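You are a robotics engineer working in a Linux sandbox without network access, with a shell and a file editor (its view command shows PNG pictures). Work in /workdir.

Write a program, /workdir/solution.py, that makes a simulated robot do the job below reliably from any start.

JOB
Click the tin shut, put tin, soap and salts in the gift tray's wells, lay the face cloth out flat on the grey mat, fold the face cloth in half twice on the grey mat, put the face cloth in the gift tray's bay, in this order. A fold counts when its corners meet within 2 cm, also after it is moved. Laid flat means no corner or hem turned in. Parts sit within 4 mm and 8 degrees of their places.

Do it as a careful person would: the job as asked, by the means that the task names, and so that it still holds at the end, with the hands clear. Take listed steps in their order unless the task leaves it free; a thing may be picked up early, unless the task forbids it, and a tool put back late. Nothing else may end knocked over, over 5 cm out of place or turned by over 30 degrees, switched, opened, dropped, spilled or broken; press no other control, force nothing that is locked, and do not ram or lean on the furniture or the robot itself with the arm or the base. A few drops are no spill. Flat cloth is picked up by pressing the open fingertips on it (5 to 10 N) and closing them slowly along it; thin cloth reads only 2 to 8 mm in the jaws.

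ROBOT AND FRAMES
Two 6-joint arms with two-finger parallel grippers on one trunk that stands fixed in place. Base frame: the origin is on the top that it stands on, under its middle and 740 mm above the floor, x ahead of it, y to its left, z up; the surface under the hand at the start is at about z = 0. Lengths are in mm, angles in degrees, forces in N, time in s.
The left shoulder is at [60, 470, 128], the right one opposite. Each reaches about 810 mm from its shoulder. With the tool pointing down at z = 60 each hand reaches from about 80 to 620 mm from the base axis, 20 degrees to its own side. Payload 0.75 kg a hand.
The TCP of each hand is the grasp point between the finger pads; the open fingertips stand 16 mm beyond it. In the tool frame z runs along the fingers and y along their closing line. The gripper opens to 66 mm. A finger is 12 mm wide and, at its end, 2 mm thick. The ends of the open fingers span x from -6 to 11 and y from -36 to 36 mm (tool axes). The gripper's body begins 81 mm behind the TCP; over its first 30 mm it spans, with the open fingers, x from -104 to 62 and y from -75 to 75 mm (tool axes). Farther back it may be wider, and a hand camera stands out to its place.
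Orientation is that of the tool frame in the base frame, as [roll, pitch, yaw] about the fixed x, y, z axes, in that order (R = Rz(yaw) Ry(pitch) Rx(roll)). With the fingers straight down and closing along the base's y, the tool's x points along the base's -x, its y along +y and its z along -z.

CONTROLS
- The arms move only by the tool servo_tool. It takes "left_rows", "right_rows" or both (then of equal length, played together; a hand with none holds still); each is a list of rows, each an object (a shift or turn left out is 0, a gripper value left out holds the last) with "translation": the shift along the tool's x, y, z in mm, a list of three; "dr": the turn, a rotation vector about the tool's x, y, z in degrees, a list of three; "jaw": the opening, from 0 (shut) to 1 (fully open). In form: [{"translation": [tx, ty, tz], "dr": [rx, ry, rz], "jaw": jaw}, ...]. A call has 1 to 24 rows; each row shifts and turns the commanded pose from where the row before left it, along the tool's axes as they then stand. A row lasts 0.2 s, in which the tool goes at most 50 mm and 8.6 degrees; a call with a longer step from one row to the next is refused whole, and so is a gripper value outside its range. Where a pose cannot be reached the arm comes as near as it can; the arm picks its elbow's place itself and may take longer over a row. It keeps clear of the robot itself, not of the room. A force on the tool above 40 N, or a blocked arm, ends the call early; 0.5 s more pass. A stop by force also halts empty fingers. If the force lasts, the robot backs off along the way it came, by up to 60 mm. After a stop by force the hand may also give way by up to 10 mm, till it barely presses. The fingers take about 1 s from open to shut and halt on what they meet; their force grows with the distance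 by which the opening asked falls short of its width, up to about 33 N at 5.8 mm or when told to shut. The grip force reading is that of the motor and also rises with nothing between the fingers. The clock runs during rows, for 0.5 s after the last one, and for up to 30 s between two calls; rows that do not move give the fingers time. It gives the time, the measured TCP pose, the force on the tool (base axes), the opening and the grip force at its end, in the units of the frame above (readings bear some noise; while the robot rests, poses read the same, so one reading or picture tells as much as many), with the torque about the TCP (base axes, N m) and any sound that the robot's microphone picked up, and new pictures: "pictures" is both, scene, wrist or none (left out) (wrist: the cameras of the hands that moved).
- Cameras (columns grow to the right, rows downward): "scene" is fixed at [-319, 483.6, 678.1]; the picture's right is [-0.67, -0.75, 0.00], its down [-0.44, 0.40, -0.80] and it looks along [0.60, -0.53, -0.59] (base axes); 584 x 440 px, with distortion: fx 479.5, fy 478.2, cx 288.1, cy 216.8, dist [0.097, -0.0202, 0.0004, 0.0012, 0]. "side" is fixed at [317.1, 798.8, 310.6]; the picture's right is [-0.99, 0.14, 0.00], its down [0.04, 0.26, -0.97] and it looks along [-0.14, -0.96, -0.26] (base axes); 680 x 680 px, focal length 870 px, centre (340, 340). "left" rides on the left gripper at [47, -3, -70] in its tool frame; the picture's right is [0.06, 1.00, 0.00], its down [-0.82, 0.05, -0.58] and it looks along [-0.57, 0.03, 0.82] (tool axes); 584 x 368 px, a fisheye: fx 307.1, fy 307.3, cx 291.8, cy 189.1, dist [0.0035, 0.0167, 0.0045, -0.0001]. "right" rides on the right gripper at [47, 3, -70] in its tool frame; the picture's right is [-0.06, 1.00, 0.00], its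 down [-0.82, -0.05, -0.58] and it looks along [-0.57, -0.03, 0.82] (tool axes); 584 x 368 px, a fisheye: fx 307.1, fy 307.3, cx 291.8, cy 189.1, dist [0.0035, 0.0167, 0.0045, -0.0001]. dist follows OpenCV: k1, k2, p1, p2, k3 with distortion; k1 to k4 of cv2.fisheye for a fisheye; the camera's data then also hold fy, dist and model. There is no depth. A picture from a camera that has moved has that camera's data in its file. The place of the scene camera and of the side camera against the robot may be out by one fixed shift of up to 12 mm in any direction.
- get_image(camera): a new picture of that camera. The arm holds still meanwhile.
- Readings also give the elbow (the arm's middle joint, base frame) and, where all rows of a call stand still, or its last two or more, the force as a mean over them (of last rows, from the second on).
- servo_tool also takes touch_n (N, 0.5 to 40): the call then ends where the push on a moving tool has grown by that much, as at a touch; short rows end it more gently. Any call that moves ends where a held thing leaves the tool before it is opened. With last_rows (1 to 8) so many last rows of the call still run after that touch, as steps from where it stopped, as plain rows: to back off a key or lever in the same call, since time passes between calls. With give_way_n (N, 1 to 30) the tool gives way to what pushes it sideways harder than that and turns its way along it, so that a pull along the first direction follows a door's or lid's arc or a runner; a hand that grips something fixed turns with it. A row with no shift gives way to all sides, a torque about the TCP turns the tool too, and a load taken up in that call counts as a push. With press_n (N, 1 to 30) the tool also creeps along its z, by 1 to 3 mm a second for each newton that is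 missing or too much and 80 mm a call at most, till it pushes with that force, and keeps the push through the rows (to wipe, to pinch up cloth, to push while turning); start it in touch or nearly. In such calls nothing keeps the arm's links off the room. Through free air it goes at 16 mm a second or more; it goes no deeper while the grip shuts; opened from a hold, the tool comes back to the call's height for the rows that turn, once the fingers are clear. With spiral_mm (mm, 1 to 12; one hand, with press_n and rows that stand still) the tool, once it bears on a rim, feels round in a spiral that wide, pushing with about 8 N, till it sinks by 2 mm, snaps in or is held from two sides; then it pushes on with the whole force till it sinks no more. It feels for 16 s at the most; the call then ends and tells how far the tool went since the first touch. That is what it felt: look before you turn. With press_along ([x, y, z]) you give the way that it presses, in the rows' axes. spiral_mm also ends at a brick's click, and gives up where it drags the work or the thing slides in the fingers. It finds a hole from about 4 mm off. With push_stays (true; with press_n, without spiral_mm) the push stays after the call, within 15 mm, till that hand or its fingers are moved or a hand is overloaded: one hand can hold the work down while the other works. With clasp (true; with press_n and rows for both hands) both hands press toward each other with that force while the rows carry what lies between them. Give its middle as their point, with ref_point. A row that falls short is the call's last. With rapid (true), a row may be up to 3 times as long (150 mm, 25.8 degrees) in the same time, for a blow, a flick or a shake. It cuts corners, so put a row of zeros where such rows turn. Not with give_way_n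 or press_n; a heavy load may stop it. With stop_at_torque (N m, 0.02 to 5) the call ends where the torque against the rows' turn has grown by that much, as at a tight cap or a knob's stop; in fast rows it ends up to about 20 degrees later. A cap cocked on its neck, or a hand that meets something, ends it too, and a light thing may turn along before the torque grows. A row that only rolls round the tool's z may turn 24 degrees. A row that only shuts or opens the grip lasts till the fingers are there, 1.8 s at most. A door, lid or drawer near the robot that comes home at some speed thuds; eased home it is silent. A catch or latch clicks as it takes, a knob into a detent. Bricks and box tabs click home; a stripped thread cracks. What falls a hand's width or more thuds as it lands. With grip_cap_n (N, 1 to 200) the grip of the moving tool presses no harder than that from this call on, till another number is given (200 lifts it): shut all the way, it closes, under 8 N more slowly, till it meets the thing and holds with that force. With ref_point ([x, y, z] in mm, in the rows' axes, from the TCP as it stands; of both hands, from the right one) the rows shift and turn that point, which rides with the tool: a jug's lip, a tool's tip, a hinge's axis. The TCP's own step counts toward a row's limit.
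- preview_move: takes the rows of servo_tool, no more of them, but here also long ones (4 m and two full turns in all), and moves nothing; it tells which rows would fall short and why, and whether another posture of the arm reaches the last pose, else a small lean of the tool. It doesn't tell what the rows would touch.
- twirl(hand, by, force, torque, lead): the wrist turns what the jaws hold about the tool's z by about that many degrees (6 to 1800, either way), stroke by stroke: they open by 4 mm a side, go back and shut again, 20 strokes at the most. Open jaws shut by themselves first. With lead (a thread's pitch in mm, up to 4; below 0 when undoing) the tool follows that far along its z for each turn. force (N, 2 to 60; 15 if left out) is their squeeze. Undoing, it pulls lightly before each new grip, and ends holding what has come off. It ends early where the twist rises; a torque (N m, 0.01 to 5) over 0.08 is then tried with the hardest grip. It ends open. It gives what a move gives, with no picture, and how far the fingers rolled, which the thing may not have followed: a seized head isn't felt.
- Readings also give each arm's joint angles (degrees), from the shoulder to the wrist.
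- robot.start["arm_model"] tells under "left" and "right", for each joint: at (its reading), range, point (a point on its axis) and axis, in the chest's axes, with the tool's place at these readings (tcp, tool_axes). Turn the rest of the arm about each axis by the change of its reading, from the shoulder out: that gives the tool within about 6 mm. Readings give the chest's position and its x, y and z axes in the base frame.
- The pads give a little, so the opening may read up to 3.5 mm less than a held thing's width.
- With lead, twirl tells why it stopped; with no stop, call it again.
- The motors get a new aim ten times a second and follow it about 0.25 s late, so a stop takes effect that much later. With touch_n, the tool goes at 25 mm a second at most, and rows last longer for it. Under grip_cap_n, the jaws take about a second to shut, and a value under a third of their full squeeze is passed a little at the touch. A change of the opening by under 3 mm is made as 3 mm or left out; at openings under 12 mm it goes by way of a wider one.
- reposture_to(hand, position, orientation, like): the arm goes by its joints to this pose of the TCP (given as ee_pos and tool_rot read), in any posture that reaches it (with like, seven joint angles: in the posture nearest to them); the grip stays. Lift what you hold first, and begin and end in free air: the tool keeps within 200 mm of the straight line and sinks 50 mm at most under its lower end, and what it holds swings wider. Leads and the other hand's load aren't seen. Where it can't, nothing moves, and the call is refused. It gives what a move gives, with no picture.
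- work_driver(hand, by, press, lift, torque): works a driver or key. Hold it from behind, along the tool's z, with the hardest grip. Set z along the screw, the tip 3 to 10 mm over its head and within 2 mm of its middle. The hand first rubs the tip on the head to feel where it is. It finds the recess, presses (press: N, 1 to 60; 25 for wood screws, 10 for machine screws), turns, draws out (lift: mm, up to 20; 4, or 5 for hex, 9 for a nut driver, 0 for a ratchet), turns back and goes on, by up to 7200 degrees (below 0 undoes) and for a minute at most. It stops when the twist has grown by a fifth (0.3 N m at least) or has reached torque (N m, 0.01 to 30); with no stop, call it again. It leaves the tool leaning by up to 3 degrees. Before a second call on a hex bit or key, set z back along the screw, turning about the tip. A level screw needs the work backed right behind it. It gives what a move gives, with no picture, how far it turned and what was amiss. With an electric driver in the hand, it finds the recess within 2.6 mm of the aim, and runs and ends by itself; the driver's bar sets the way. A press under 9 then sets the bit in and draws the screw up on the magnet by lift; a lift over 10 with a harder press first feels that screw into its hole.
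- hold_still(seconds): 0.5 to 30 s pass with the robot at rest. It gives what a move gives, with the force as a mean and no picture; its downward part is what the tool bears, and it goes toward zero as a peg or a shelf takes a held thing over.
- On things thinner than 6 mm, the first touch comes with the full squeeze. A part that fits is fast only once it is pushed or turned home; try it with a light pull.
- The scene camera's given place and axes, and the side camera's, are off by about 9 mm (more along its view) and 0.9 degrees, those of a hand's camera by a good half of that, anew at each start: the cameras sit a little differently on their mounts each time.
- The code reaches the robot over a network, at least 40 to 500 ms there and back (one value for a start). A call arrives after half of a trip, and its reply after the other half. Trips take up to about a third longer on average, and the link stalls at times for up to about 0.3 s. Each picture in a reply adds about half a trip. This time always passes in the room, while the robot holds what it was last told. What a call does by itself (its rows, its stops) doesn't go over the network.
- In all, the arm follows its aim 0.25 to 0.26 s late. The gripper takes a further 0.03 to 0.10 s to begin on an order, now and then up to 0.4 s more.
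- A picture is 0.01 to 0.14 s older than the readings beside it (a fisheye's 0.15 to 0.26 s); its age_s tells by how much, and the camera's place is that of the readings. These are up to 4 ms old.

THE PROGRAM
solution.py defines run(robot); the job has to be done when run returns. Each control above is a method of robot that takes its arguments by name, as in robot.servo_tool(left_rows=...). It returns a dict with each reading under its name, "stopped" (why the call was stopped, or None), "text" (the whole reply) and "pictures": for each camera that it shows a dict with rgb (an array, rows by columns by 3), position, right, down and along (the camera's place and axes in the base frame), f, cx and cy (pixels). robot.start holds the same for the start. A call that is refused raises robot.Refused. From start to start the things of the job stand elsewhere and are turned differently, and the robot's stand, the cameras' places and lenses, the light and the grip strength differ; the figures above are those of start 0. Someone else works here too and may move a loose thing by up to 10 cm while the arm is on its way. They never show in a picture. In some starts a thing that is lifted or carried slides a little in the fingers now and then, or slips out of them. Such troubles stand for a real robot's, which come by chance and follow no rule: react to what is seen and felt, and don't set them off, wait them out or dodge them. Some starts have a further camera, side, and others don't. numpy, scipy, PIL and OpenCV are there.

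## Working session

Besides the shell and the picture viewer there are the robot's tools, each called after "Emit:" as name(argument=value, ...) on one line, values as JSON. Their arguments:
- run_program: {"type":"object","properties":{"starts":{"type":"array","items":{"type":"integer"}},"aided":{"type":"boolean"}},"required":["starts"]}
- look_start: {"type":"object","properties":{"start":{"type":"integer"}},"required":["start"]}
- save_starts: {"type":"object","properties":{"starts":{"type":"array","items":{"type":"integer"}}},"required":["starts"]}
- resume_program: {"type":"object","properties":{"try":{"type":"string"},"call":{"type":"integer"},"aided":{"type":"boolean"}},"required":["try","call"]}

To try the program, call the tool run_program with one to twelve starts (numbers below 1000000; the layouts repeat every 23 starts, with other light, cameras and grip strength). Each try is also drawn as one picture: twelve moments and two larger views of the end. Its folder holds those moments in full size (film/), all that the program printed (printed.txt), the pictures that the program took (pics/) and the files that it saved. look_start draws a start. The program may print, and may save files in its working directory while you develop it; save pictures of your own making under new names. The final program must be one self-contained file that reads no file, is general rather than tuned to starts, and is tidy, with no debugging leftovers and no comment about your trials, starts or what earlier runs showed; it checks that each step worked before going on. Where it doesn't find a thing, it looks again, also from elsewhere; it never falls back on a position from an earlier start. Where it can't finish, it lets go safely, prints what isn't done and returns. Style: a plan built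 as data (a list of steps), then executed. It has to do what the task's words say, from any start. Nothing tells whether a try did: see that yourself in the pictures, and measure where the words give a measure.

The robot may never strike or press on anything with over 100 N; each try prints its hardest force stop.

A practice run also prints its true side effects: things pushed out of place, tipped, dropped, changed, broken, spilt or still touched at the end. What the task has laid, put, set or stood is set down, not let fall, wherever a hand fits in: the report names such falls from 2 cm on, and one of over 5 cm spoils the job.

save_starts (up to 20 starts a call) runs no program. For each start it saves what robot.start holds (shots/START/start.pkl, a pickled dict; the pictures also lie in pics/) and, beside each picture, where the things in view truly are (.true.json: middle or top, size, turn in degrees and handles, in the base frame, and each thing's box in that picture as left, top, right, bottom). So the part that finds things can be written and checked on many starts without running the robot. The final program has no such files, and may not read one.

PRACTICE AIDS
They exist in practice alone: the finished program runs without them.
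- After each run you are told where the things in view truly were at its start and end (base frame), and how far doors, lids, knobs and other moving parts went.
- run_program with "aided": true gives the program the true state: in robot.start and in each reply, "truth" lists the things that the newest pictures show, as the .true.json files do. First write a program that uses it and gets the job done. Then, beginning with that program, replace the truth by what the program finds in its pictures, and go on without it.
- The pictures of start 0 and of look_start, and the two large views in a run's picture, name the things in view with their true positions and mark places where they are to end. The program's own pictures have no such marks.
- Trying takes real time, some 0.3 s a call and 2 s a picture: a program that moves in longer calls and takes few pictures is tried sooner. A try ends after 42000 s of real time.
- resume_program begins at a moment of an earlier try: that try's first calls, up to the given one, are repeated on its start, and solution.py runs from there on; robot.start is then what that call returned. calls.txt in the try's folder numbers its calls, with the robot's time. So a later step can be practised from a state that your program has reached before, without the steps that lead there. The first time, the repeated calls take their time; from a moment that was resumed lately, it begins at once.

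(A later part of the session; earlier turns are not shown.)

```bash
cd /workdir; cat src/a_base.py src/b_rig.py
```

```text
"""Pack the gift tray: shut the tin, fill the wells, then lay out, fold and pack the face cloth.

Both arms are first calibrated on the tray and the mat, as their own cameras see them. The left hand
handles the small parts. The cloth is rubbed flat, folded by turning its hems over, and carried by its
four corners.
"""

import copy
import math
from collections import namedtuple
from functools import partial
from itertools import islice, product

import cv2
import numpy as np
from scipy import ndimage
from scipy.optimize import least_squares
from scipy.spatial.transform import Rotation


class Trouble(Exception):
    """A step that could not be done."""


# ---------------------------------------------------------------- geometry

def turn(vector):
    """Rotation matrix of a rotation vector in degrees."""
    return cv2.Rodrigues(np.radians(np.asarray(vector, float)))[0]


def turn_of(matrix):
    return np.degrees(Rotation.from_matrix(matrix).as_rotvec())


def frame(position, rotation=None):
    matrix = np.eye(4)
    matrix[:3, 3] = position
    if rotation is not None:
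        matrix[:3, :3] = rotation
    return matrix


def flat_frame(x, y, yaw, z=0.0):
    return frame([x, y, z], turn([0, 0, yaw]))


def nudge(step):
    """The frame of a shift and a rotation vector, six numbers."""
    return frame(step[:3], turn(step[3:]))


def inverse(matrix):
    return frame(-matrix[:3, :3].T @ matrix[:3, 3], matrix[:3, :3].T)


def carry(matrix, points):
    return np.asarray(points, float) @ matrix[:3, :3].T + matrix[:3, 3]


def raised(points, z):
    points = np.asarray(points, float)[..., :2]
    return np.concatenate([points, np.full(points.shape[:-1] + (1,), float(z))], -1)


def norm(vector):
    return np.linalg.norm(vector, axis=-1)


def unit(vector):
    vector = np.asarray(vector, float)
    return vector / (norm(vector)[..., None] + 1e-12)


def bearing(vector):
    return math.degrees(math.atan2(vector[1], vector[0]))


def heading(angle):
    return np.array([math.cos(math.radians(angle)), math.sin(math.radians(angle))])


def across(vector):
    """The vector turned left by a right angle."""
    vector = np.asarray(vector, float)
    return np.stack([-vector[..., 1], vector[..., 0]], -1)


def wrap(angle, period=360.0):
    return (angle + period / 2) % period - period / 2


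def distance_to_leg(point, start, end):
    way = end - start
    return norm(start + way * np.clip((point - start) @ way / (way @ way + 1e-9), 0, 1) - point)


def outside_box(points, centre, size):
    """How far points lie outside a box; below 0 inside it."""
    return (np.abs(points[..., :2] - np.asarray(centre)) - np.asarray(size) / 2).max(-1)


# ---------------------------------------------------------------- cameras

class Camera:
    """A picture with its lens; `place` takes camera axes to the base frame."""

    def __init__(self, picture):
        axes = np.array([picture["right"], picture["down"], picture["along"]], float).T
        self.rgb = np.asarray(picture["rgb"])
        self.place = frame(picture["position"], Rotation.from_matrix(axes).as_matrix())
        self.focal = np.array([picture["f"], picture.get("fy", picture["f"])], float)
        self.centre = np.array([picture["cx"], picture["cy"]], float)
        self.dist = np.array(picture.get("dist", np.zeros(5)), float)
        self.fisheye = picture.get("model") == "fisheye"

    def _stretch(self, angle):
        k, square = self.dist, angle * angle
        return 1 + square * (k[0] + square * (k[1] + square * (k[2] + square * k[3])))

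    def project(self, local):
        """Pixels of points given in camera axes."""
        if self.fisheye:
            radius = np.hypot(local[..., 0], local[..., 1]) + 1e-9
            angle = np.arctan2(radius, local[..., 2])
            flat = local[..., :2] * (angle * self._stretch(angle) / radius)[..., None]
        else:
            k, depth = self.dist, np.maximum(local[..., 2], 1e-3)
            x, y = local[..., 0] / depth, local[..., 1] / depth
            square = np.minimum(x * x + y * y, 2.0)
            gain = 1 + square * (k[0] + square * (k[1] + square * k[4]))
            flat = np.stack([x * gain + 2 * k[2] * x * y + k[3] * (square + 2 * x * x),
                             y * gain + k[2] * (square + 2 * y * y) + 2 * k[3] * x * y], -1)
        return flat * self.focal + self.centre

    def pixels(self, points):
        return self.project(carry(inverse(self.place), points))

    def rays(self, pixels):
        """Unit rays of pixels, in camera axes."""
        pixels = np.asarray(pixels, float)
        flat = (pixels - self.centre) / self.focal
        if self.fisheye:
            radius = norm(flat) + 1e-9
            angle = radius
            for _ in range(8):
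                angle = radius / self._stretch(angle)
            return np.concatenate([flat * (np.sin(angle) / radius)[..., None], np.cos(angle)[..., None]], -1)
        rays = raised(flat, 1)
        for _ in range(6):
            rays[..., :2] += (pixels - self.project(rays)) / self.focal
        return unit(rays)

    def on_plane(self, pixels, z):
        """Where the pixels' rays meet the level plane at height z."""
        rays = self.rays(pixels) @ self.place[:3, :3].T
        return self.place[:3, 3] + rays * ((z - self.place[2, 3]) / np.minimum(rays[..., 2], -1e-3))[..., None]


# ---------------------------------------------------------------- arms

DOWN = np.diag([-1.0, 1.0, -1.0])
TIP = np.array([3.5, 0.0, 15.5])
FULL_GAP = 66.0
JOINTS = [0, 1, 3, 4, 5, 6]
JOINT_LAG = np.array([0.1, 0.52, 0.35, 0.07, 0.1, 0.06])


def stance(point, z, yaw, lean=(0.0, 0.0)):
    """A hand's pose: the point between the fingertips, the way its camera faces, and
    the level vector (degrees) by which the fingers point away from straight down."""
    return np.array([point[0], point[1], z, yaw, lean[0], lean[1]], float)


def tool_frame(pose):
    rotation = turn([pose[5], -pose[4], 0]) @ turn([0, 0, pose[3]]) @ DOWN
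    return frame(pose[:3] - rotation @ TIP, rotation)


def stance_of(tool, near):
    """The pose of a tool frame, with the equivalent of its yaw that is nearest to `near`."""
    fingers = tool[:3, 2]
    lean = unit(fingers[:2]) * math.degrees(math.atan2(norm(fingers[:2]), -fingers[2]))
    upright = turn([lean[1], -lean[0], 0]).T @ tool[:3, :3]
    tip = carry(tool, TIP)
    return stance(tip, tip[2], near + wrap(bearing(-upright[:, 0]) - near), lean)


def swung(pose, lean):
    """The pose with the fingers swung about their tips by a further lean."""
    rotation = turn([lean[1], -lean[0], 0]) @ tool_frame(pose)[:3, :3]
    return stance_of(frame(pose[:3] - rotation @ TIP, rotation), pose[3])


def shifted(pose, shift=(0.0, 0.0), up=0.0):
    return pose + np.array([shift[0], shift[1], up, 0, 0, 0])


class Arm:
    """One arm's kinematics, its readings and the joint offsets found by calibration."""

    def __init__(self, side, start):
        model = start["arm_model"][side]
        chest = frame(start["chest position"], np.array(start["chest axes"], float).T)
        self.side = side
        self.zero = np.array(model["at"], float)[JOINTS]
        self.limits = np.array(model["range"], float)[JOINTS]
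        self.points = carry(chest, np.array(model["point"])[JOINTS])
        self.axes = unit(np.array(model["axis"], float)[JOINTS]) @ chest[:3, :3].T
        self.home = chest @ frame(model["tcp"], Rotation.from_matrix(np.array(model["tool_axes"]).T).as_matrix())
        self.base = self.points[0, :2]
        self.span = norm(self.points[2] - self.points[1]) + norm(self.points[4] - self.points[2])
        self.hand_length = norm(self.home[:3, 3] - self.points[4])
        self.offsets = np.zeros(6)
        self.update(start)
        self.given_mount = inverse(self.read) @ Camera(start["pictures"][side]).place
        self.mount = self.given_mount
        self.goal = self.pose()
        self.aimed, self.drift = self.joints, np.zeros(6)

    def update(self, reply):
        side = self.side
        rotation = Rotation.from_euler("xyz", reply[side + "_tool_rot"], degrees=True).as_matrix()
        self.read = frame(reply[side + "_ee_pos"], rotation)
        self.joints = np.array(reply[side + "_joint angles"], float)[JOINTS]
        self.force = np.array(reply[side + "_ft_force"], float)
        self.gap = float(reply[side + "_finger_gap"])
        self.grip = float(reply[side + "_grasp_force"])

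    def chain(self, joints):
        """The tool's frame and each joint's axis and point at these joint angles."""
        moved, axes, points = np.eye(4), [], []
        for axis, point, angle in zip(self.axes, self.points, joints - self.zero):
            axes.append(moved[:3, :3] @ axis)
            points.append(carry(moved, point))
            rotation = turn(axis * angle)
            moved = moved @ frame(point - rotation @ point, rotation)
        return moved @ self.home, np.array(axes), np.array(points)

    def tool(self, joints):
        return self.chain(joints)[0]

    def solve(self, target, joints):
        """Joint angles for a tool frame, starting from `joints`, and the miss in mm."""
        for _ in range(40):
            now, axes, points = self.chain(joints)
            miss = np.r_[target[:3, 3] - now[:3, 3], 200 * np.radians(turn_of(target[:3, :3] @ now[:3, :3].T))]
            if norm(miss) < 0.02:
                break
            slope = np.r_[np.cross(axes, now[:3, 3] - points).T, 200 * axes.T]
            step = np.degrees(np.linalg.solve(slope.T @ slope + 25 * np.eye(6), slope.T @ miss))
            joints = np.clip(joints + step * min(1.0, 20 / np.abs(step).max()), *self.limits.T)
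        return joints, norm(miss)

    def correction(self, joints, offsets=None):
        """Takes a frame on the hand from where it is read to where it truly is."""
        offsets = self.offsets if offsets is None else offsets
        return self.tool(joints + offsets) @ inverse(self.tool(joints))

    def true_tool(self):
        return self.correction(self.joints) @ self.read

    def outward(self, point):
        """Bearing of a point from the arm's base."""
        return bearing(np.asarray(point[:2]) - self.base)

    def facing(self, point, yaw, period=360.0):
        """The equivalent of `yaw` that turns the wrist least at that point."""
        ahead = self.outward(point)
        return ahead + wrap(yaw - ahead, period)

    def pose(self):
        tool = self.true_tool()
        return stance_of(tool, self.outward(carry(tool, TIP)))

    def posture(self, pose):
        """Joint angles for a pose, elbow up and wrist unflipped, and the miss in mm."""
        joints = self.zero.copy()
        swing = self.outward(pose) - self.outward(self.home[:3, 3])
        joints[0] += swing * self.axes[0, 2]
        joints[5] += (pose[3] - swing - bearing(-self.home[:3, 0])) * self.axes[5, 2]
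        return self.solve(tool_frame(pose), np.clip(joints, *self.limits.T))

    def reaches(self, pose):
        """Whether the pose is within reach, with room at the joints' ends."""
        wrist = carry(tool_frame(pose), [0, 0, -self.hand_length])
        if norm(wrist - self.points[1]) > self.span - 12 or abs(pose[3] - self.outward(pose)) > 175:
            return False
        joints, miss = self.posture(pose)
        room = np.minimum(joints - self.limits[:, 0], self.limits[:, 1] - joints)
        return bool(miss < 0.5 and room.min() > 6 and joints[4] > 12)


# ---------------------------------------------------------------- motion

class Rig:
    """Both arms, moved along paths of true poses."""

    def __init__(self, robot):
        self.robot = robot
        self.left, self.right = Arm("left", robot.start), Arm("right", robot.start)
        self.reply = robot.start
        self.snaps = 0

    def call(self, name, **arguments):
        self.reply = getattr(self.robot, name)(**arguments)
        for arm in (self.left, self.right):
            arm.update(self.reply)
        self.snaps += any("snap" in line or "click" in line
                          for line in self.reply["text"].splitlines() if line.startswith("heard"))
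        return self.reply

    def move(self, paths, speed=160.0, rest=1, jaw=None, **options):
        """Play `paths` (arm: list of poses, of equal length) together; True if not stopped."""
        tracks = {arm: [] for arm in paths}
        last = {arm: arm.goal for arm in paths}
        for poses in zip(*paths.values()):
            steps = [pose - last[arm] for arm, pose in zip(paths, poses)]
            count = max(1, *(math.ceil(max(norm(step[:3]) / (0.2 * speed), norm(step[3:]) / 7.0) - 1e-6)
                             for step in steps))
            for arm, step in zip(paths, steps):
                tracks[arm] += [last[arm] + step * (k + 1) / count for k in range(count)]
                last[arm] = tracks[arm][-1]
        return self.play({arm: track + track[-1:] * rest for arm, track in tracks.items()}, jaw, **options)

    def go(self, arm, *poses, **options):
        return self.move({arm: poses}, **options)

    def lower(self, arm, pose, heights, **options):
        """Come down on a pose by steps; each step mends what the joints' friction left of the last."""
        return all(self.go(arm, shifted(pose, up=height), speed=60, **options) for height in heights)

    def stay(self, arms, count=1, jaw=None, **options):
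        """Rows that stand still: to work the jaws, to press, or for a picture."""
        return self.play({arm: [None] * count for arm in arms}, jaw, **options)

    def play(self, tracks, jaw=None, pictures=None, **options):
        length = len(next(iter(tracks.values())))
        for first in range(0, length, 24):
            arguments = dict(options)
            if pictures and first + 24 >= length:
                arguments["pictures"] = pictures
            for arm, track in tracks.items():
                gaps = jaw.get(arm) if isinstance(jaw, dict) else jaw
                gaps = list(gaps) if np.ndim(gaps) else [gaps]
                gaps = (gaps + gaps[-1:] * length)[first:first + 24]
                arguments[arm.side + "_rows"] = self.rows(arm, track[first:first + 24], gaps)
            reply = self.call("servo_tool", **arguments)
            stopped = reply["stopped"] or ("out of reach" in reply["text"]
                                           and any(norm((arm.pose() - arm.goal)[:3]) > 15 for arm in tracks))
            if stopped or "press_n" in options:
                for arm in tracks:
                    arm.goal = arm.pose()
            if stopped:
                return False
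        return True

    @staticmethod
    def rows(arm, track, gaps):
        """Rows that take the arm through true poses (None stands still), leading each joint by its lag."""
        joints, _ = arm.solve(arm.read, arm.joints)
        joints = joints - 0.4 * np.clip(joints - arm.aimed, -0.2, 0.2)
        rows, command = [], arm.tool(joints + arm.drift * JOINT_LAG)
        for pose, gap in zip(track, gaps):
            shift = spin = np.zeros(3)
            if pose is not None:
                wanted = arm.solve(tool_frame(pose), joints + arm.offsets)[0] - arm.offsets
                arm.drift = np.clip(arm.drift + (wanted - joints) / 0.12, -1, 1)
                joints, arm.aimed, arm.goal = wanted, wanted, pose
                step = inverse(command) @ arm.tool(joints + arm.drift * JOINT_LAG)
                shift, spin = (part * min(1.0, most / (norm(part) + 1e-9))
                               for part, most in ((step[:3, 3], 49.5), (turn_of(step[:3, :3]), 8.5)))
                command = command @ nudge(np.r_[shift, spin])
            rows.append({"translation": shift.tolist(), "dr": spin.tolist()})
            if gap is not None:
                rows[-1]["jaw"] = float(np.clip(gap / FULL_GAP, 0, 1))
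        return rows
```

```bash
cd /workdir; cat src/h_hands.py src/z_plan.py; cat dev/e19.py dev/snap.py dev/tell.py dev/w.py dev/build.sh
```

```text
# ---------------------------------------------------------------- cloth moves

class Hem:
    """One hand's part in a fold. It takes the hem `inset` from a corner, one finger beyond the hem, and turns it
    over till that corner lies `bias` off the lying one. Both come with their neighbours along their hems."""

    DEPTH, GAP, DRAG, RISE, LEAN, OPEN = 46.0, 60.0, 25.0, 85.0, 45, 40.0
    CURL, EDGE, SKIM = {1: 19.5, 2: -3.0}, {1: 3.0, 2: 15.0}, 3.0

    def __init__(self, arm, corners, lying, inset, layers, bias=(0.0, 0.0), twist=0.0, length=CLOTH_SIDE):
        self.arm, self.inset, self.layers, self.bias, self.length = arm, inset, layers, bias, length
        self.corner, self.along = corners[0], unit(corners[1] - corners[0])
        self.lying, self.lying_along = lying[0], unit(lying[1] - lying[0])
        self.side = np.sign(across(self.along) @ (self.lying - self.corner))
        self.way = across(self.along) * self.side
        self.twist = twist + wrap(bearing(self.lying_along) - bearing(self.along))
        self.tilt = self.end_tilt = self.lean = 0.0
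        self.taut = None

    def upright(self):
        point = self.corner + self.along * self.inset + self.way * (self.DEPTH - self.GAP / 2)
        yaw = bearing(self.along if self.layers == 1 else -self.along)
        return stance(point, 0, self.arm.facing(point, yaw), self.along * self.tilt)

    def grip(self, height=0.0):
        """The pose for the pinch, leaning so that one finger meets the cloth as the other meets the mat."""
        back = -self.along * height * math.tan(math.radians(self.tilt))
        return swung(shifted(self.upright(), back, height), self.way * (2 + 2.5 * self.layers))

    def drawn(self, draw):
        return shifted(self.upright(), -self.way * draw, LAYER * self.layers + 6)

    def end(self):
        """Where to let go. The flap in the jaws is what the taut cloth lacks of its length, and it uncurls."""
        flap = self.length - (self.lying - self.taut[:2]) @ self.way + self.CURL[self.layers]
        along = heading(bearing(self.along) + self.twist)
        point = self.lying + self.bias + along * self.inset - across(along) * self.side * flap
        height = LAYER * (self.layers + 1) + self.OPEN / 2 * math.sin(math.radians(self.lean))
        return stance(point, height, self.taut[3] + self.twist, along * self.end_tilt)

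    def arc(self, tenths):
        """Poses along the way over, on which the fingers come to lean so that the flap falls forward."""
        end = self.end()
        return [swung(shifted(self.taut + (end - self.taut) * (1 - math.cos(angle)) / 2, up=self.RISE * math.sin(angle)),
                      -self.way * self.lean * np.clip(angle - math.pi / 2, 0, 1))
                for angle in np.multiply(tenths, math.pi / 10)]

    def release(self):
        """The poses by which the open fingers draw out from under the flap."""
        end = self.arc([10])[0]
        out = end - np.r_[50 * tool_frame(end)[:3, 2], 0, 0, 0]
        return [out, swung(shifted(out, up=30), self.way * self.lean)]

    def wipe(self):
        """The poses by which shut fingertips sweep over the flap, just above it, to push out what stands in a ridge."""
        along, end = heading(bearing(self.along) + self.twist), self.end()
        point = self.lying + self.bias + along * 25
        return [np.r_[point - across(along) * self.side * back, 2 * LAYER * self.layers + up, end[3:]]
                for back, up in ((85, 35), (85, self.SKIM + 5), (80, self.SKIM), (10, self.SKIM), (10, 40))]

    def trial(self, changes):
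        other = copy.copy(self)
        vars(other).update(changes)
        return other

    def first_poses(self, draw):
        return [shifted(self.drawn(draw), up=35), self.drawn(draw), self.grip(), self.grip(60)]

    def last_poses(self, draw):
        trial = self.trial({"taut": self.drawn(draw), "lying": self.lying - self.way * (draw + self.DRAG)})
        return trial.release() + trial.arc((10, 9, 8, 6, 4, 2)) + trial.wipe()[::3] * (self.layers > 1)


class Hands:
    """The ways of looking at, sliding, pinching and laying cloth."""

    VIEWS = ((470, 150, -20), (520, -150, -20), (520, 90, -20), (540, -90, -20), (540, 0, -20))

    def __init__(self, world):
        self.world, self.rig = world, world.rig
        self.left, self.right = world.arms

    def glance(self, arm, point, distance, twist, tilt, height):
        """The cloth in two pictures from one pose, the fingers open and shut, each filling in the other."""
        self.world.park(self.left if arm is self.right else self.right)
        camera = self.world.look(arm, point, distance, twist, tilt, 25)
        if camera is None:
            return None
        self.rig.stay([arm], 6, jaw=0, pictures="wrist")
        shut = self.world.camera(arm)
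        darker = cv2.GaussianBlur(brightness(camera.rgb) - brightness(shut.rgb), (0, 0), 1.5) > 30
        hidden = ndimage.binary_dilation(ndimage.binary_opening(darker, iterations=2), iterations=4)
        shut.rgb = np.where(hidden[..., None], camera.rgb, shut.rgb)
        return ClothView(shut, height)

    def view(self, arm, point, height=CLOTH_HEIGHT, scale=1.0):
        """The most complete view that can be had of the cloth near a point; None if it does not show."""
        best = None
        for distance, twist, tilt in self.VIEWS:
            view = self.glance(arm, point, distance * scale, twist, tilt, height)
            if view is None or view.area < 3000:
                if best is None and view is not None:
                    return None
                continue
            print("   view", view.middle, "area %.2f" % (view.area / CLOTH_SIDE ** 2), "open %.2f" % view.open.mean())  # DEBUG
            best = view if best is None or view.open.mean() > best.open.mean() else best
            if view.whole:
                break
            point = view.middle
        return best

    def fits(self, arm, pose):
        return self.world.headroom(pose) > 6 and self.world.can_stand(arm, pose, 20)

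    def leaned(self, arm, pose, axis=None, most=45):
        """The pose with the least added lean that suits the arm, along `axis` if given; None if there is none."""
        ways = [heading(arm.outward(pose) + more) for more in (0, 45, -45, 90, -90, 135, -135, 180)]
        for lean in range(0, most + 1, 3):
            for way in (ways if axis is None else [axis, -axis])[:None if lean else 1]:
                candidate = pose + np.r_[0, 0, 0, 0, way * lean]
                if self.fits(arm, candidate):
                    return candidate
        return None

    def reach(self, arm, pose, axis=None):
        found = self.leaned(arm, pose, axis)
        if found is None:
            print("! unreachable", arm.side, pose)  # DEBUG
            raise Trouble("the face cloth is out of the " + arm.side + " hand's reach")
        return found

    def come_down(self, poses, gap, height):
        """Bring the fingertips from above to `height` over their poses."""
        if len(poses) == 1:
            self.world.park(self.left if self.right in poses else self.right)
        return all(self.world.travel(arm, self.reach(arm, shifted(pose, up=60)), jaw=gap, rest=0)
                   for arm, pose in sorted(poses.items(), key=lambda item: item[0] is self.left)) and all(
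            self.rig.move({arm: [shifted(pose, up=up)] for arm, pose in poses.items()}, speed=70, rest=0)
            for up in (height + 8, height))

    def rise(self, arms, jaw=None):
        self.rig.move({arm: [self.leaned(arm, shifted(arm.goal, up=50)) if self.fits(arm, arm.goal)
                             else shifted(arm.goal, up=50)] for arm in arms}, speed=120, rest=0, jaw=jaw)

    def slide(self, strokes, force=4.0, height=9):
        """Press shut fingertips on the cloth and draw it along; `strokes` gives each arm's line of points."""
        for apart in (8, 16, 24, 32):
            paths = {}
            for arm, points in strokes.items():
                side = 1 if arm is self.right else -1
                poses = [stance(point, 0, 90 * side, (-6, apart * side)) if len(strokes) > 1
                         else stance(point, 0, arm.outward(np.mean(points, 0))) for point in points]
                paths[arm] = np.array([self.reach(arm, pose) for pose in poses])
            if len(paths) == 1 or min(room_between(*poses) for poses in zip(*paths.values())) > 15:
                break
        else:
            raise Trouble("the hands have no room side by side")
        if self.come_down({arm: path[0] for arm, path in paths.items()}, 0, height):
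            run = np.r_[0, np.cumsum(np.max([norm(np.diff(path[:, :2], axis=0)) for path in paths.values()], 0) + 1)]
            marks = np.r_[np.linspace(0, run[-1], int(np.clip(run[-1] / 18, 3, 16)) + 1)[1:], run[-1]]
            self.rig.play({arm: [None] * 7 + [shifted(np.array([np.interp(mark, run, values) for values in path.T]),
                                                      up=height) for mark in marks]
                           for arm, path in paths.items()}, press_n=force)
        self.rise(strokes)

    def pinch(self, grips, height, force, gap):
        """Press the open fingertips down from `height` over their poses and close them slowly."""
        down = np.mean([-tool_frame(pose)[2, :3] for pose in grips.values()], 0)
        if all(self.rig.move({arm: [shifted(pose, up=up)] for arm, pose in grips.items()}, speed=70, rest=0)
               for up in (height + 9, height)):
            for still in (7, 3, 3):
                if self.rig.stay(grips, still + 4, press_n=force, press_along=unit(down).tolist(),
                                 jaw={arm: min(arm.gap, gap) * np.r_[np.ones(still), 2 / 3, 1 / 3, 0] for arm in grips}):
                    break
        if not self.holds(grips):
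            raise Trouble("the face cloth was not caught")

    def holds(self, arms):
        return all(2.5 < arm.gap < 30 and arm.grip > 2 for arm in arms)

    def carry(self, paths, speed, **options):
        if not (self.rig.move(paths, speed=speed, **options) and self.holds(paths)):
            raise Trouble("the face cloth slipped from the fingers")

    def suit(self, hems, options, poses):
        """Give each hem one of the earliest options whose poses suit its arm and keep the hands apart."""
        fitting = []
        for hem in hems:
            trials = ((rank, option, poses(hem.trial(option))) for rank, option in enumerate(options))
            fitting.append(list(islice((trial for trial in trials if all(self.fits(hem.arm, pose) for pose in trial[2])), 6)))
        for choice in sorted(product(*fitting), key=lambda choice: sum(rank ** 2 for rank, _, _ in choice)):
            if len(hems) == 1 or min(map(room_between, choice[0][2], choice[1][2])) > 35:
                for hem, (_, option, _) in zip(hems, choice):
                    vars(hem).update(option)
                return True
        return False

    def lay_out_moves(self, hems, draw):
        """Tilt the hands as little, and lean them at the end as far, as may be; the draw, cut short if need be."""
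        starts = [{"tilt": tilt} for tilt in sorted(range(-36, 37, 4), key=abs)]
        ends = [{"lean": lean, "end_tilt": tilt}
                for lean in range(Hem.LEAN, -1, -5) for tilt in sorted(range(-24, 25, 4), key=abs)]
        for draw in np.r_[np.arange(draw, 10, -12), 10]:
            if (self.suit(hems, starts, lambda hem: hem.first_poses(draw))
                    and self.suit(hems, ends, lambda hem: hem.last_poses(draw))):
                return draw
        raise Trouble("there is no room to fold the face cloth")

    def close_view(self, arm, height):
        """The cloth in the newest picture, from close by; what is dark beyond and between the fingertips is shadow."""
        camera = self.world.camera(arm)
        tips = camera.pixels(carry(arm.true_tool(), TIP + np.outer([-1, 1], [0, arm.gap / 2, 0])))
        rows, columns = np.indices(camera.rgb.shape[:2])
        between = np.abs(columns - tips[:, 0].mean()) < np.ptp(tips[:, 0]) / 2 - 15
        return ClothView(camera, height, between | (rows < tips[:, 1].min() - 20))

    def sight_corner(self, hem, corner, legs):
        found = self.close_view(hem.arm, Hem.EDGE[hem.layers]).corner_near(corner, legs)
        print("!  corner", None if found is None else (found - corner).round(1))  # DEBUG
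        return found

    def turn_over(self, hems, draw):
        """Pinch the hems, draw the cloth taut, carry them over onto the lying corners and let the flaps fall."""
        rig, arms, thickness = self.rig, [hem.arm for hem in hems], LAYER * hems[0].layers
        draw = self.lay_out_moves(hems, draw)
        print("!  plan", round(draw), [(h.tilt, h.lean, h.end_tilt) for h in hems], uv(self, hems[0].way, hems[0].lying))  # DEBUG
        if self.left not in arms:
            self.world.park(self.left)
        for hem in hems[::-1]:
            self.world.travel(hem.arm, hem.grip(60), jaw=Hem.GAP, rest=0)
        rig.move({hem.arm: [hem.grip(45)] for hem in hems}, speed=70, rest=2, pictures="wrist")
        for hem in hems:
            hem.corner = self.sight_corner(hem, hem.corner, (hem.along * 90, hem.way * 60))
            if hem.corner is None:
                raise Trouble("the face cloth is not where it was")
        self.pinch({hem.arm: hem.grip() for hem in hems}, thickness + 3, 6, Hem.GAP)
        print("!  took", [arm.gap for arm in arms], [(hem.arm.pose() - hem.grip())[:3].round() for hem in hems], uv(self, hems[0].way, hems[0].lying))  # DEBUG
        for hem in hems:
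            hem.inset = (hem.arm.pose()[:2] - hem.corner) @ hem.along
        self.carry({hem.arm: [hem.drawn(3), hem.drawn(draw)] for hem in hems}, 70)
        for hem in hems:
            hem.taut = np.r_[hem.arm.pose()[:3], hem.arm.goal[3:]]
            hem.lying = hem.lying - hem.way * (draw + Hem.DRAG)
        print("!  taut", [hem.taut[:3].round(1) for hem in hems], uv(self, hems[0].way, hems[0].lying))  # DEBUG
        self.carry({hem.arm: hem.arc(range(1, 6)) for hem in hems}, 90, rest=2, pictures="wrist")
        for hem in hems:
            seen = self.sight_corner(hem, hem.lying, (hem.lying_along * 90, -hem.way * 70))
            hem.lying = hem.lying if seen is None else seen
        print("!  apex", ["%.1f" % (hem.length - (hem.lying - hem.taut[:2]) @ hem.way) for hem in hems], uv(self, hems[0].way, hems[0].lying))  # DEBUG
        self.carry({hem.arm: hem.arc(range(6, 10)) for hem in hems}, 80, rest=0)
        self.carry({hem.arm: hem.arc([10]) for hem in hems}, 60)
        print("!  down", [(arm.pose() - arm.goal)[:3].round() for arm in arms], uv(self, hems[0].way, hems[0].lying))  # DEBUG
        rig.stay(arms, 3, jaw=Hem.OPEN)
        print("!  open", uv(self, hems[0].way, hems[0].lying))  # DEBUG
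        rig.move({hem.arm: hem.release() for hem in hems}, speed=70, rest=2, pictures="wrist")
        print("!  done", uv(self, hems[0].way, hems[0].lying), tell(self, hems[0].way))  # DEBUG

    def wipe(self, hem):
        poses = hem.wipe()
        self.rig.go(hem.arm, *poses[:2], speed=80, jaw=0)
        self.rig.go(hem.arm, *poses[2:4], speed=50)
        self.rig.go(hem.arm, poses[4], speed=80, rest=4, jaw=FULL_GAP, pictures="wrist")
        print("!  wiped", uv(self, hem.way, hem.lying), tell(self, hem.way))  # DEBUG


# ---------------------------------------------------------------- the plan

Step = namedtuple("Step", "name action mend", defaults=[None])
MOST_MENDS = 4


def plan(world):
    """The steps in their order. After a trouble, a step's `mend` tells which action to go on from."""
    packer = Packer(world)
    folder = Folder(world, packer)
    return [
        Step("find the gift tray and the grey mat", world.survey),
        Step("click the tin shut", packer.shut_tin),
        Step("put the tin in its well", partial(packer.fill_well, SHUT_TIN)),
        Step("put the soap in its well", partial(packer.fill_well, SOAP)),
        Step("put the salts in their well", partial(packer.fill_well, SALTS)),
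        Step("make room on the mat", folder.make_room),
        Step("lay the face cloth out flat", folder.lay_flat),
        Step("fold the face cloth in half", folder.fold_once),
        Step("fold the face cloth in half again", folder.fold_twice),
        Step("put the face cloth in the bay", folder.pack),
        Step("have the gift tray where it stood", folder.put_tray_back),
    ]


def clear_hands(world):
    """Set down whatever is held, let go, and take both hands up and away."""
    rig = world.rig
    for arm in world.arms:
        if arm.gap > 2 and arm.grip > 2:
            rig.go(arm, shifted(arm.goal, up=min(8 - arm.goal[2], 0)), touch_n=12)
            rig.stay([arm], 3, jaw=min(arm.gap + 30, FULL_GAP))
        if arm.goal[2] < 90:
            rig.go(arm, world.within_reach(arm, shifted(arm.goal, up=95 - arm.goal[2])), speed=100)
    for arm in world.arms[::-1]:
        world.travel(arm, world.rest_pose(arm))


def run(robot):
    world = World(Rig(robot))
    steps = plan(world)
    index = mends = 0
    while index < len(steps):
        step = steps[index]
        try:
            step.action()
            index += 1
        except (Trouble, robot.Refused) as trouble:
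            print("! could not " + step.name + ":", trouble)
            clear_hands(world)
            if step.mend is None or mends == MOST_MENDS:
                print("! not done:", "; ".join(step.name for step in steps[index:]))
                return
    clear_hands(world)

def tidy(F,end,inward,diag,way):
    H,arm=F.hands,F.left; rig=H.rig
    p=H.reach(arm,stance(end[:2]+inward*12,BAY_FLOOR+38,end[3]))
    rig.go(arm,shifted(p,up=30),jaw=0,rest=4); rig.go(arm,p,speed=60)
    rig.go(arm,shifted(p,up=-17),speed=30,rest=3); z=arm.pose()[2]; f=arm.force[2]
    rig.go(arm,shifted(p,up=30)); print('!  pat %.0f %.0f'%(z,f),tell(F,way))
    a,b=(H.reach(arm,stance(end[:2]+inward*15+diag*r,BAY_FLOOR+F.WIPE,end[3])) for r in (50,-22))
    rig.go(arm,shifted(a,up=45),shifted(a,up=8),speed=80); rig.go(arm,a,b,speed=40); z=arm.pose()[2]
    rig.go(arm,shifted(b,up=50)); print('!  swept %.0f'%z,tell(F,way))
def run(robot):
    W=World(Rig(robot)); steps=plan(W); n=variant(); F=steps[6].action.__self__
    Folder.SKEW,Folder.OVER_RIGHT,Folder.OVER_LEFT=((12,3,-7),(17,3,-7),(14,-1,-3))[n%3]; Folder.WIPE=(21,25)[n//3%2]
    print('! V',n,Folder.SKEW,Folder.OVER_RIGHT,Folder.OVER_LEFT,Folder.WIPE)
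    for k,step in enumerate(steps):
        try:
            if k>5: snap(F,str(k))
            print('! step',step.name,'%.0f'%W.rig.reply['time_s']) if step.name[:3] in('lay','hav') else 0; step.action()
        except Trouble as e:
            print('! trouble',e)
            if 'meet' not in str(e): break
    clear_hands(W)
ECHO=0

def snap(F,tag):
    import pickle
    W,P=F.world,F.packer; names={TRAY:'TRAY',MAT:'MAT',LID:'LID',TIN:'TIN',SHUT_TIN:'SHUT_TIN',SOAP:'SOAP',SALTS:'SALTS'}
    pickle.dump(dict(n=W.rig.robot.n,arms=[a.__dict__ for a in W.arms],W={names[k]:v for k,v in W.places.items()},P={names[k]:v for k,v in P.places.items()},
        seated=[names[k] for k in P.seated],F={k:v for k,v in F.__dict__.items() if v is None or isinstance(v,(np.ndarray,float,int))},
        view=None if F.view is None else {k:v for k,v in F.view.__dict__.items() if k!='camera'}),open('snap_%s.pkl'%tag,'wb'))
    print('   snap',tag,W.rig.robot.n)
def restore(robot,run,s,tag):
    import pickle
    d=pickle.load(open('/workdir/runs/%03d_start%d/snap_%s.pkl'%(run,s,tag),'rb')); rig=Rig.__new__(Rig); rig.robot,rig.reply,rig.snaps=robot,robot.start,0
    rig.left,rig.right=Arm.__new__(Arm),Arm.__new__(Arm)
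    for a,x in zip((rig.left,rig.right),d['arms']): a.__dict__=x; a.update(robot.start)
    W=World(rig); g=globals(); W.places={g[k]:v for k,v in d['W'].items()}; P=Packer(W); P.places={g[k]:v for k,v in d['P'].items()}; P.seated={g[k] for k in d['seated']}
    F=Folder(W,P); F.__dict__.update(d['F'])
    if d['view']: F.view=ClothView.__new__(ClothView); F.view.__dict__=d['view']
    return F

def corners_now(rig,cam='side'):
    r=rig.robot
    o=r.get_image(camera=cam if cam in r.start['pictures'] else 'scene'); t=truth(o,'face cloth')
    if t is None: t=truth(r.get_image(camera='scene'),'face cloth')
    return t
def tell(F,way=None):
    t=corners_now(F.world.rig)
    if t is None: return 'unseen'
    C=np.array(t['own_corners']); print('   cloth',C.astype(int).tolist(),t['lies_open'],t['top_z'])
    D=norm(C[:,None,:2]-C[None,:,:2]); o=t['lies_open']
    if D.max()<120:
        a=np.array([0,1.]) if way is None else way; Q=(C[:,:2]-C[:,:2].mean(0))@np.array([a,-across(a)]).T
        return '<4:%.0f al%s ac%s z%s top%.0f>'%(D.max(),Q[:,0].round().astype(int),Q[:,1].round().astype(int),C[:,2].astype(int),t['top_z'])
    if max(D[1,2],D[0,3])<60: return '<2: %s %s>'%((C[2]-C[1]).astype(int),(C[3]-C[0]).astype(int))
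    return '<%.2f %s>'%(o,norm(C-np.roll(C,-1,0)).round().astype(int))

def trueC(F):
    t=corners_now(F.world.rig); return np.array(t['own_corners'],float) if t else np.zeros((4,3))
def uv(F,way,o=None):
    C=trueC(F); Q=(C[:,:2]-(C[:,:2].mean(0) if o is None else o))@np.array([way,-across(way)]).T
    print('   true',C.astype(int).tolist(),'way',np.round(way,4).tolist(),'o',None if o is None else np.round(o,1).tolist())
    return ' '.join('%d,%d,%d'%(round(a),round(b),round(z)) for (a,b),z in zip(Q,C[:,2]))
def variant():
    import fcntl
    with open('/workdir/tmp/count.txt','a+') as f:
        fcntl.flock(f,fcntl.LOCK_EX); f.seek(0); n=len(f.read()); f.write('x')
    return n
#!/bin/bash
# usage: build.sh [experiment file]   (with logging wrapper)
cd /workdir
if [ -n "$1" ]; then cat src/[a-y]_*.py dev/cals.py "$@" dev/logwrap.py > solution.py; else cat src/[a-z]_*.py dev/logwrap.py > solution.py; fi
python3 -c "import ast;ast.parse(open('solution.py').read())"
```

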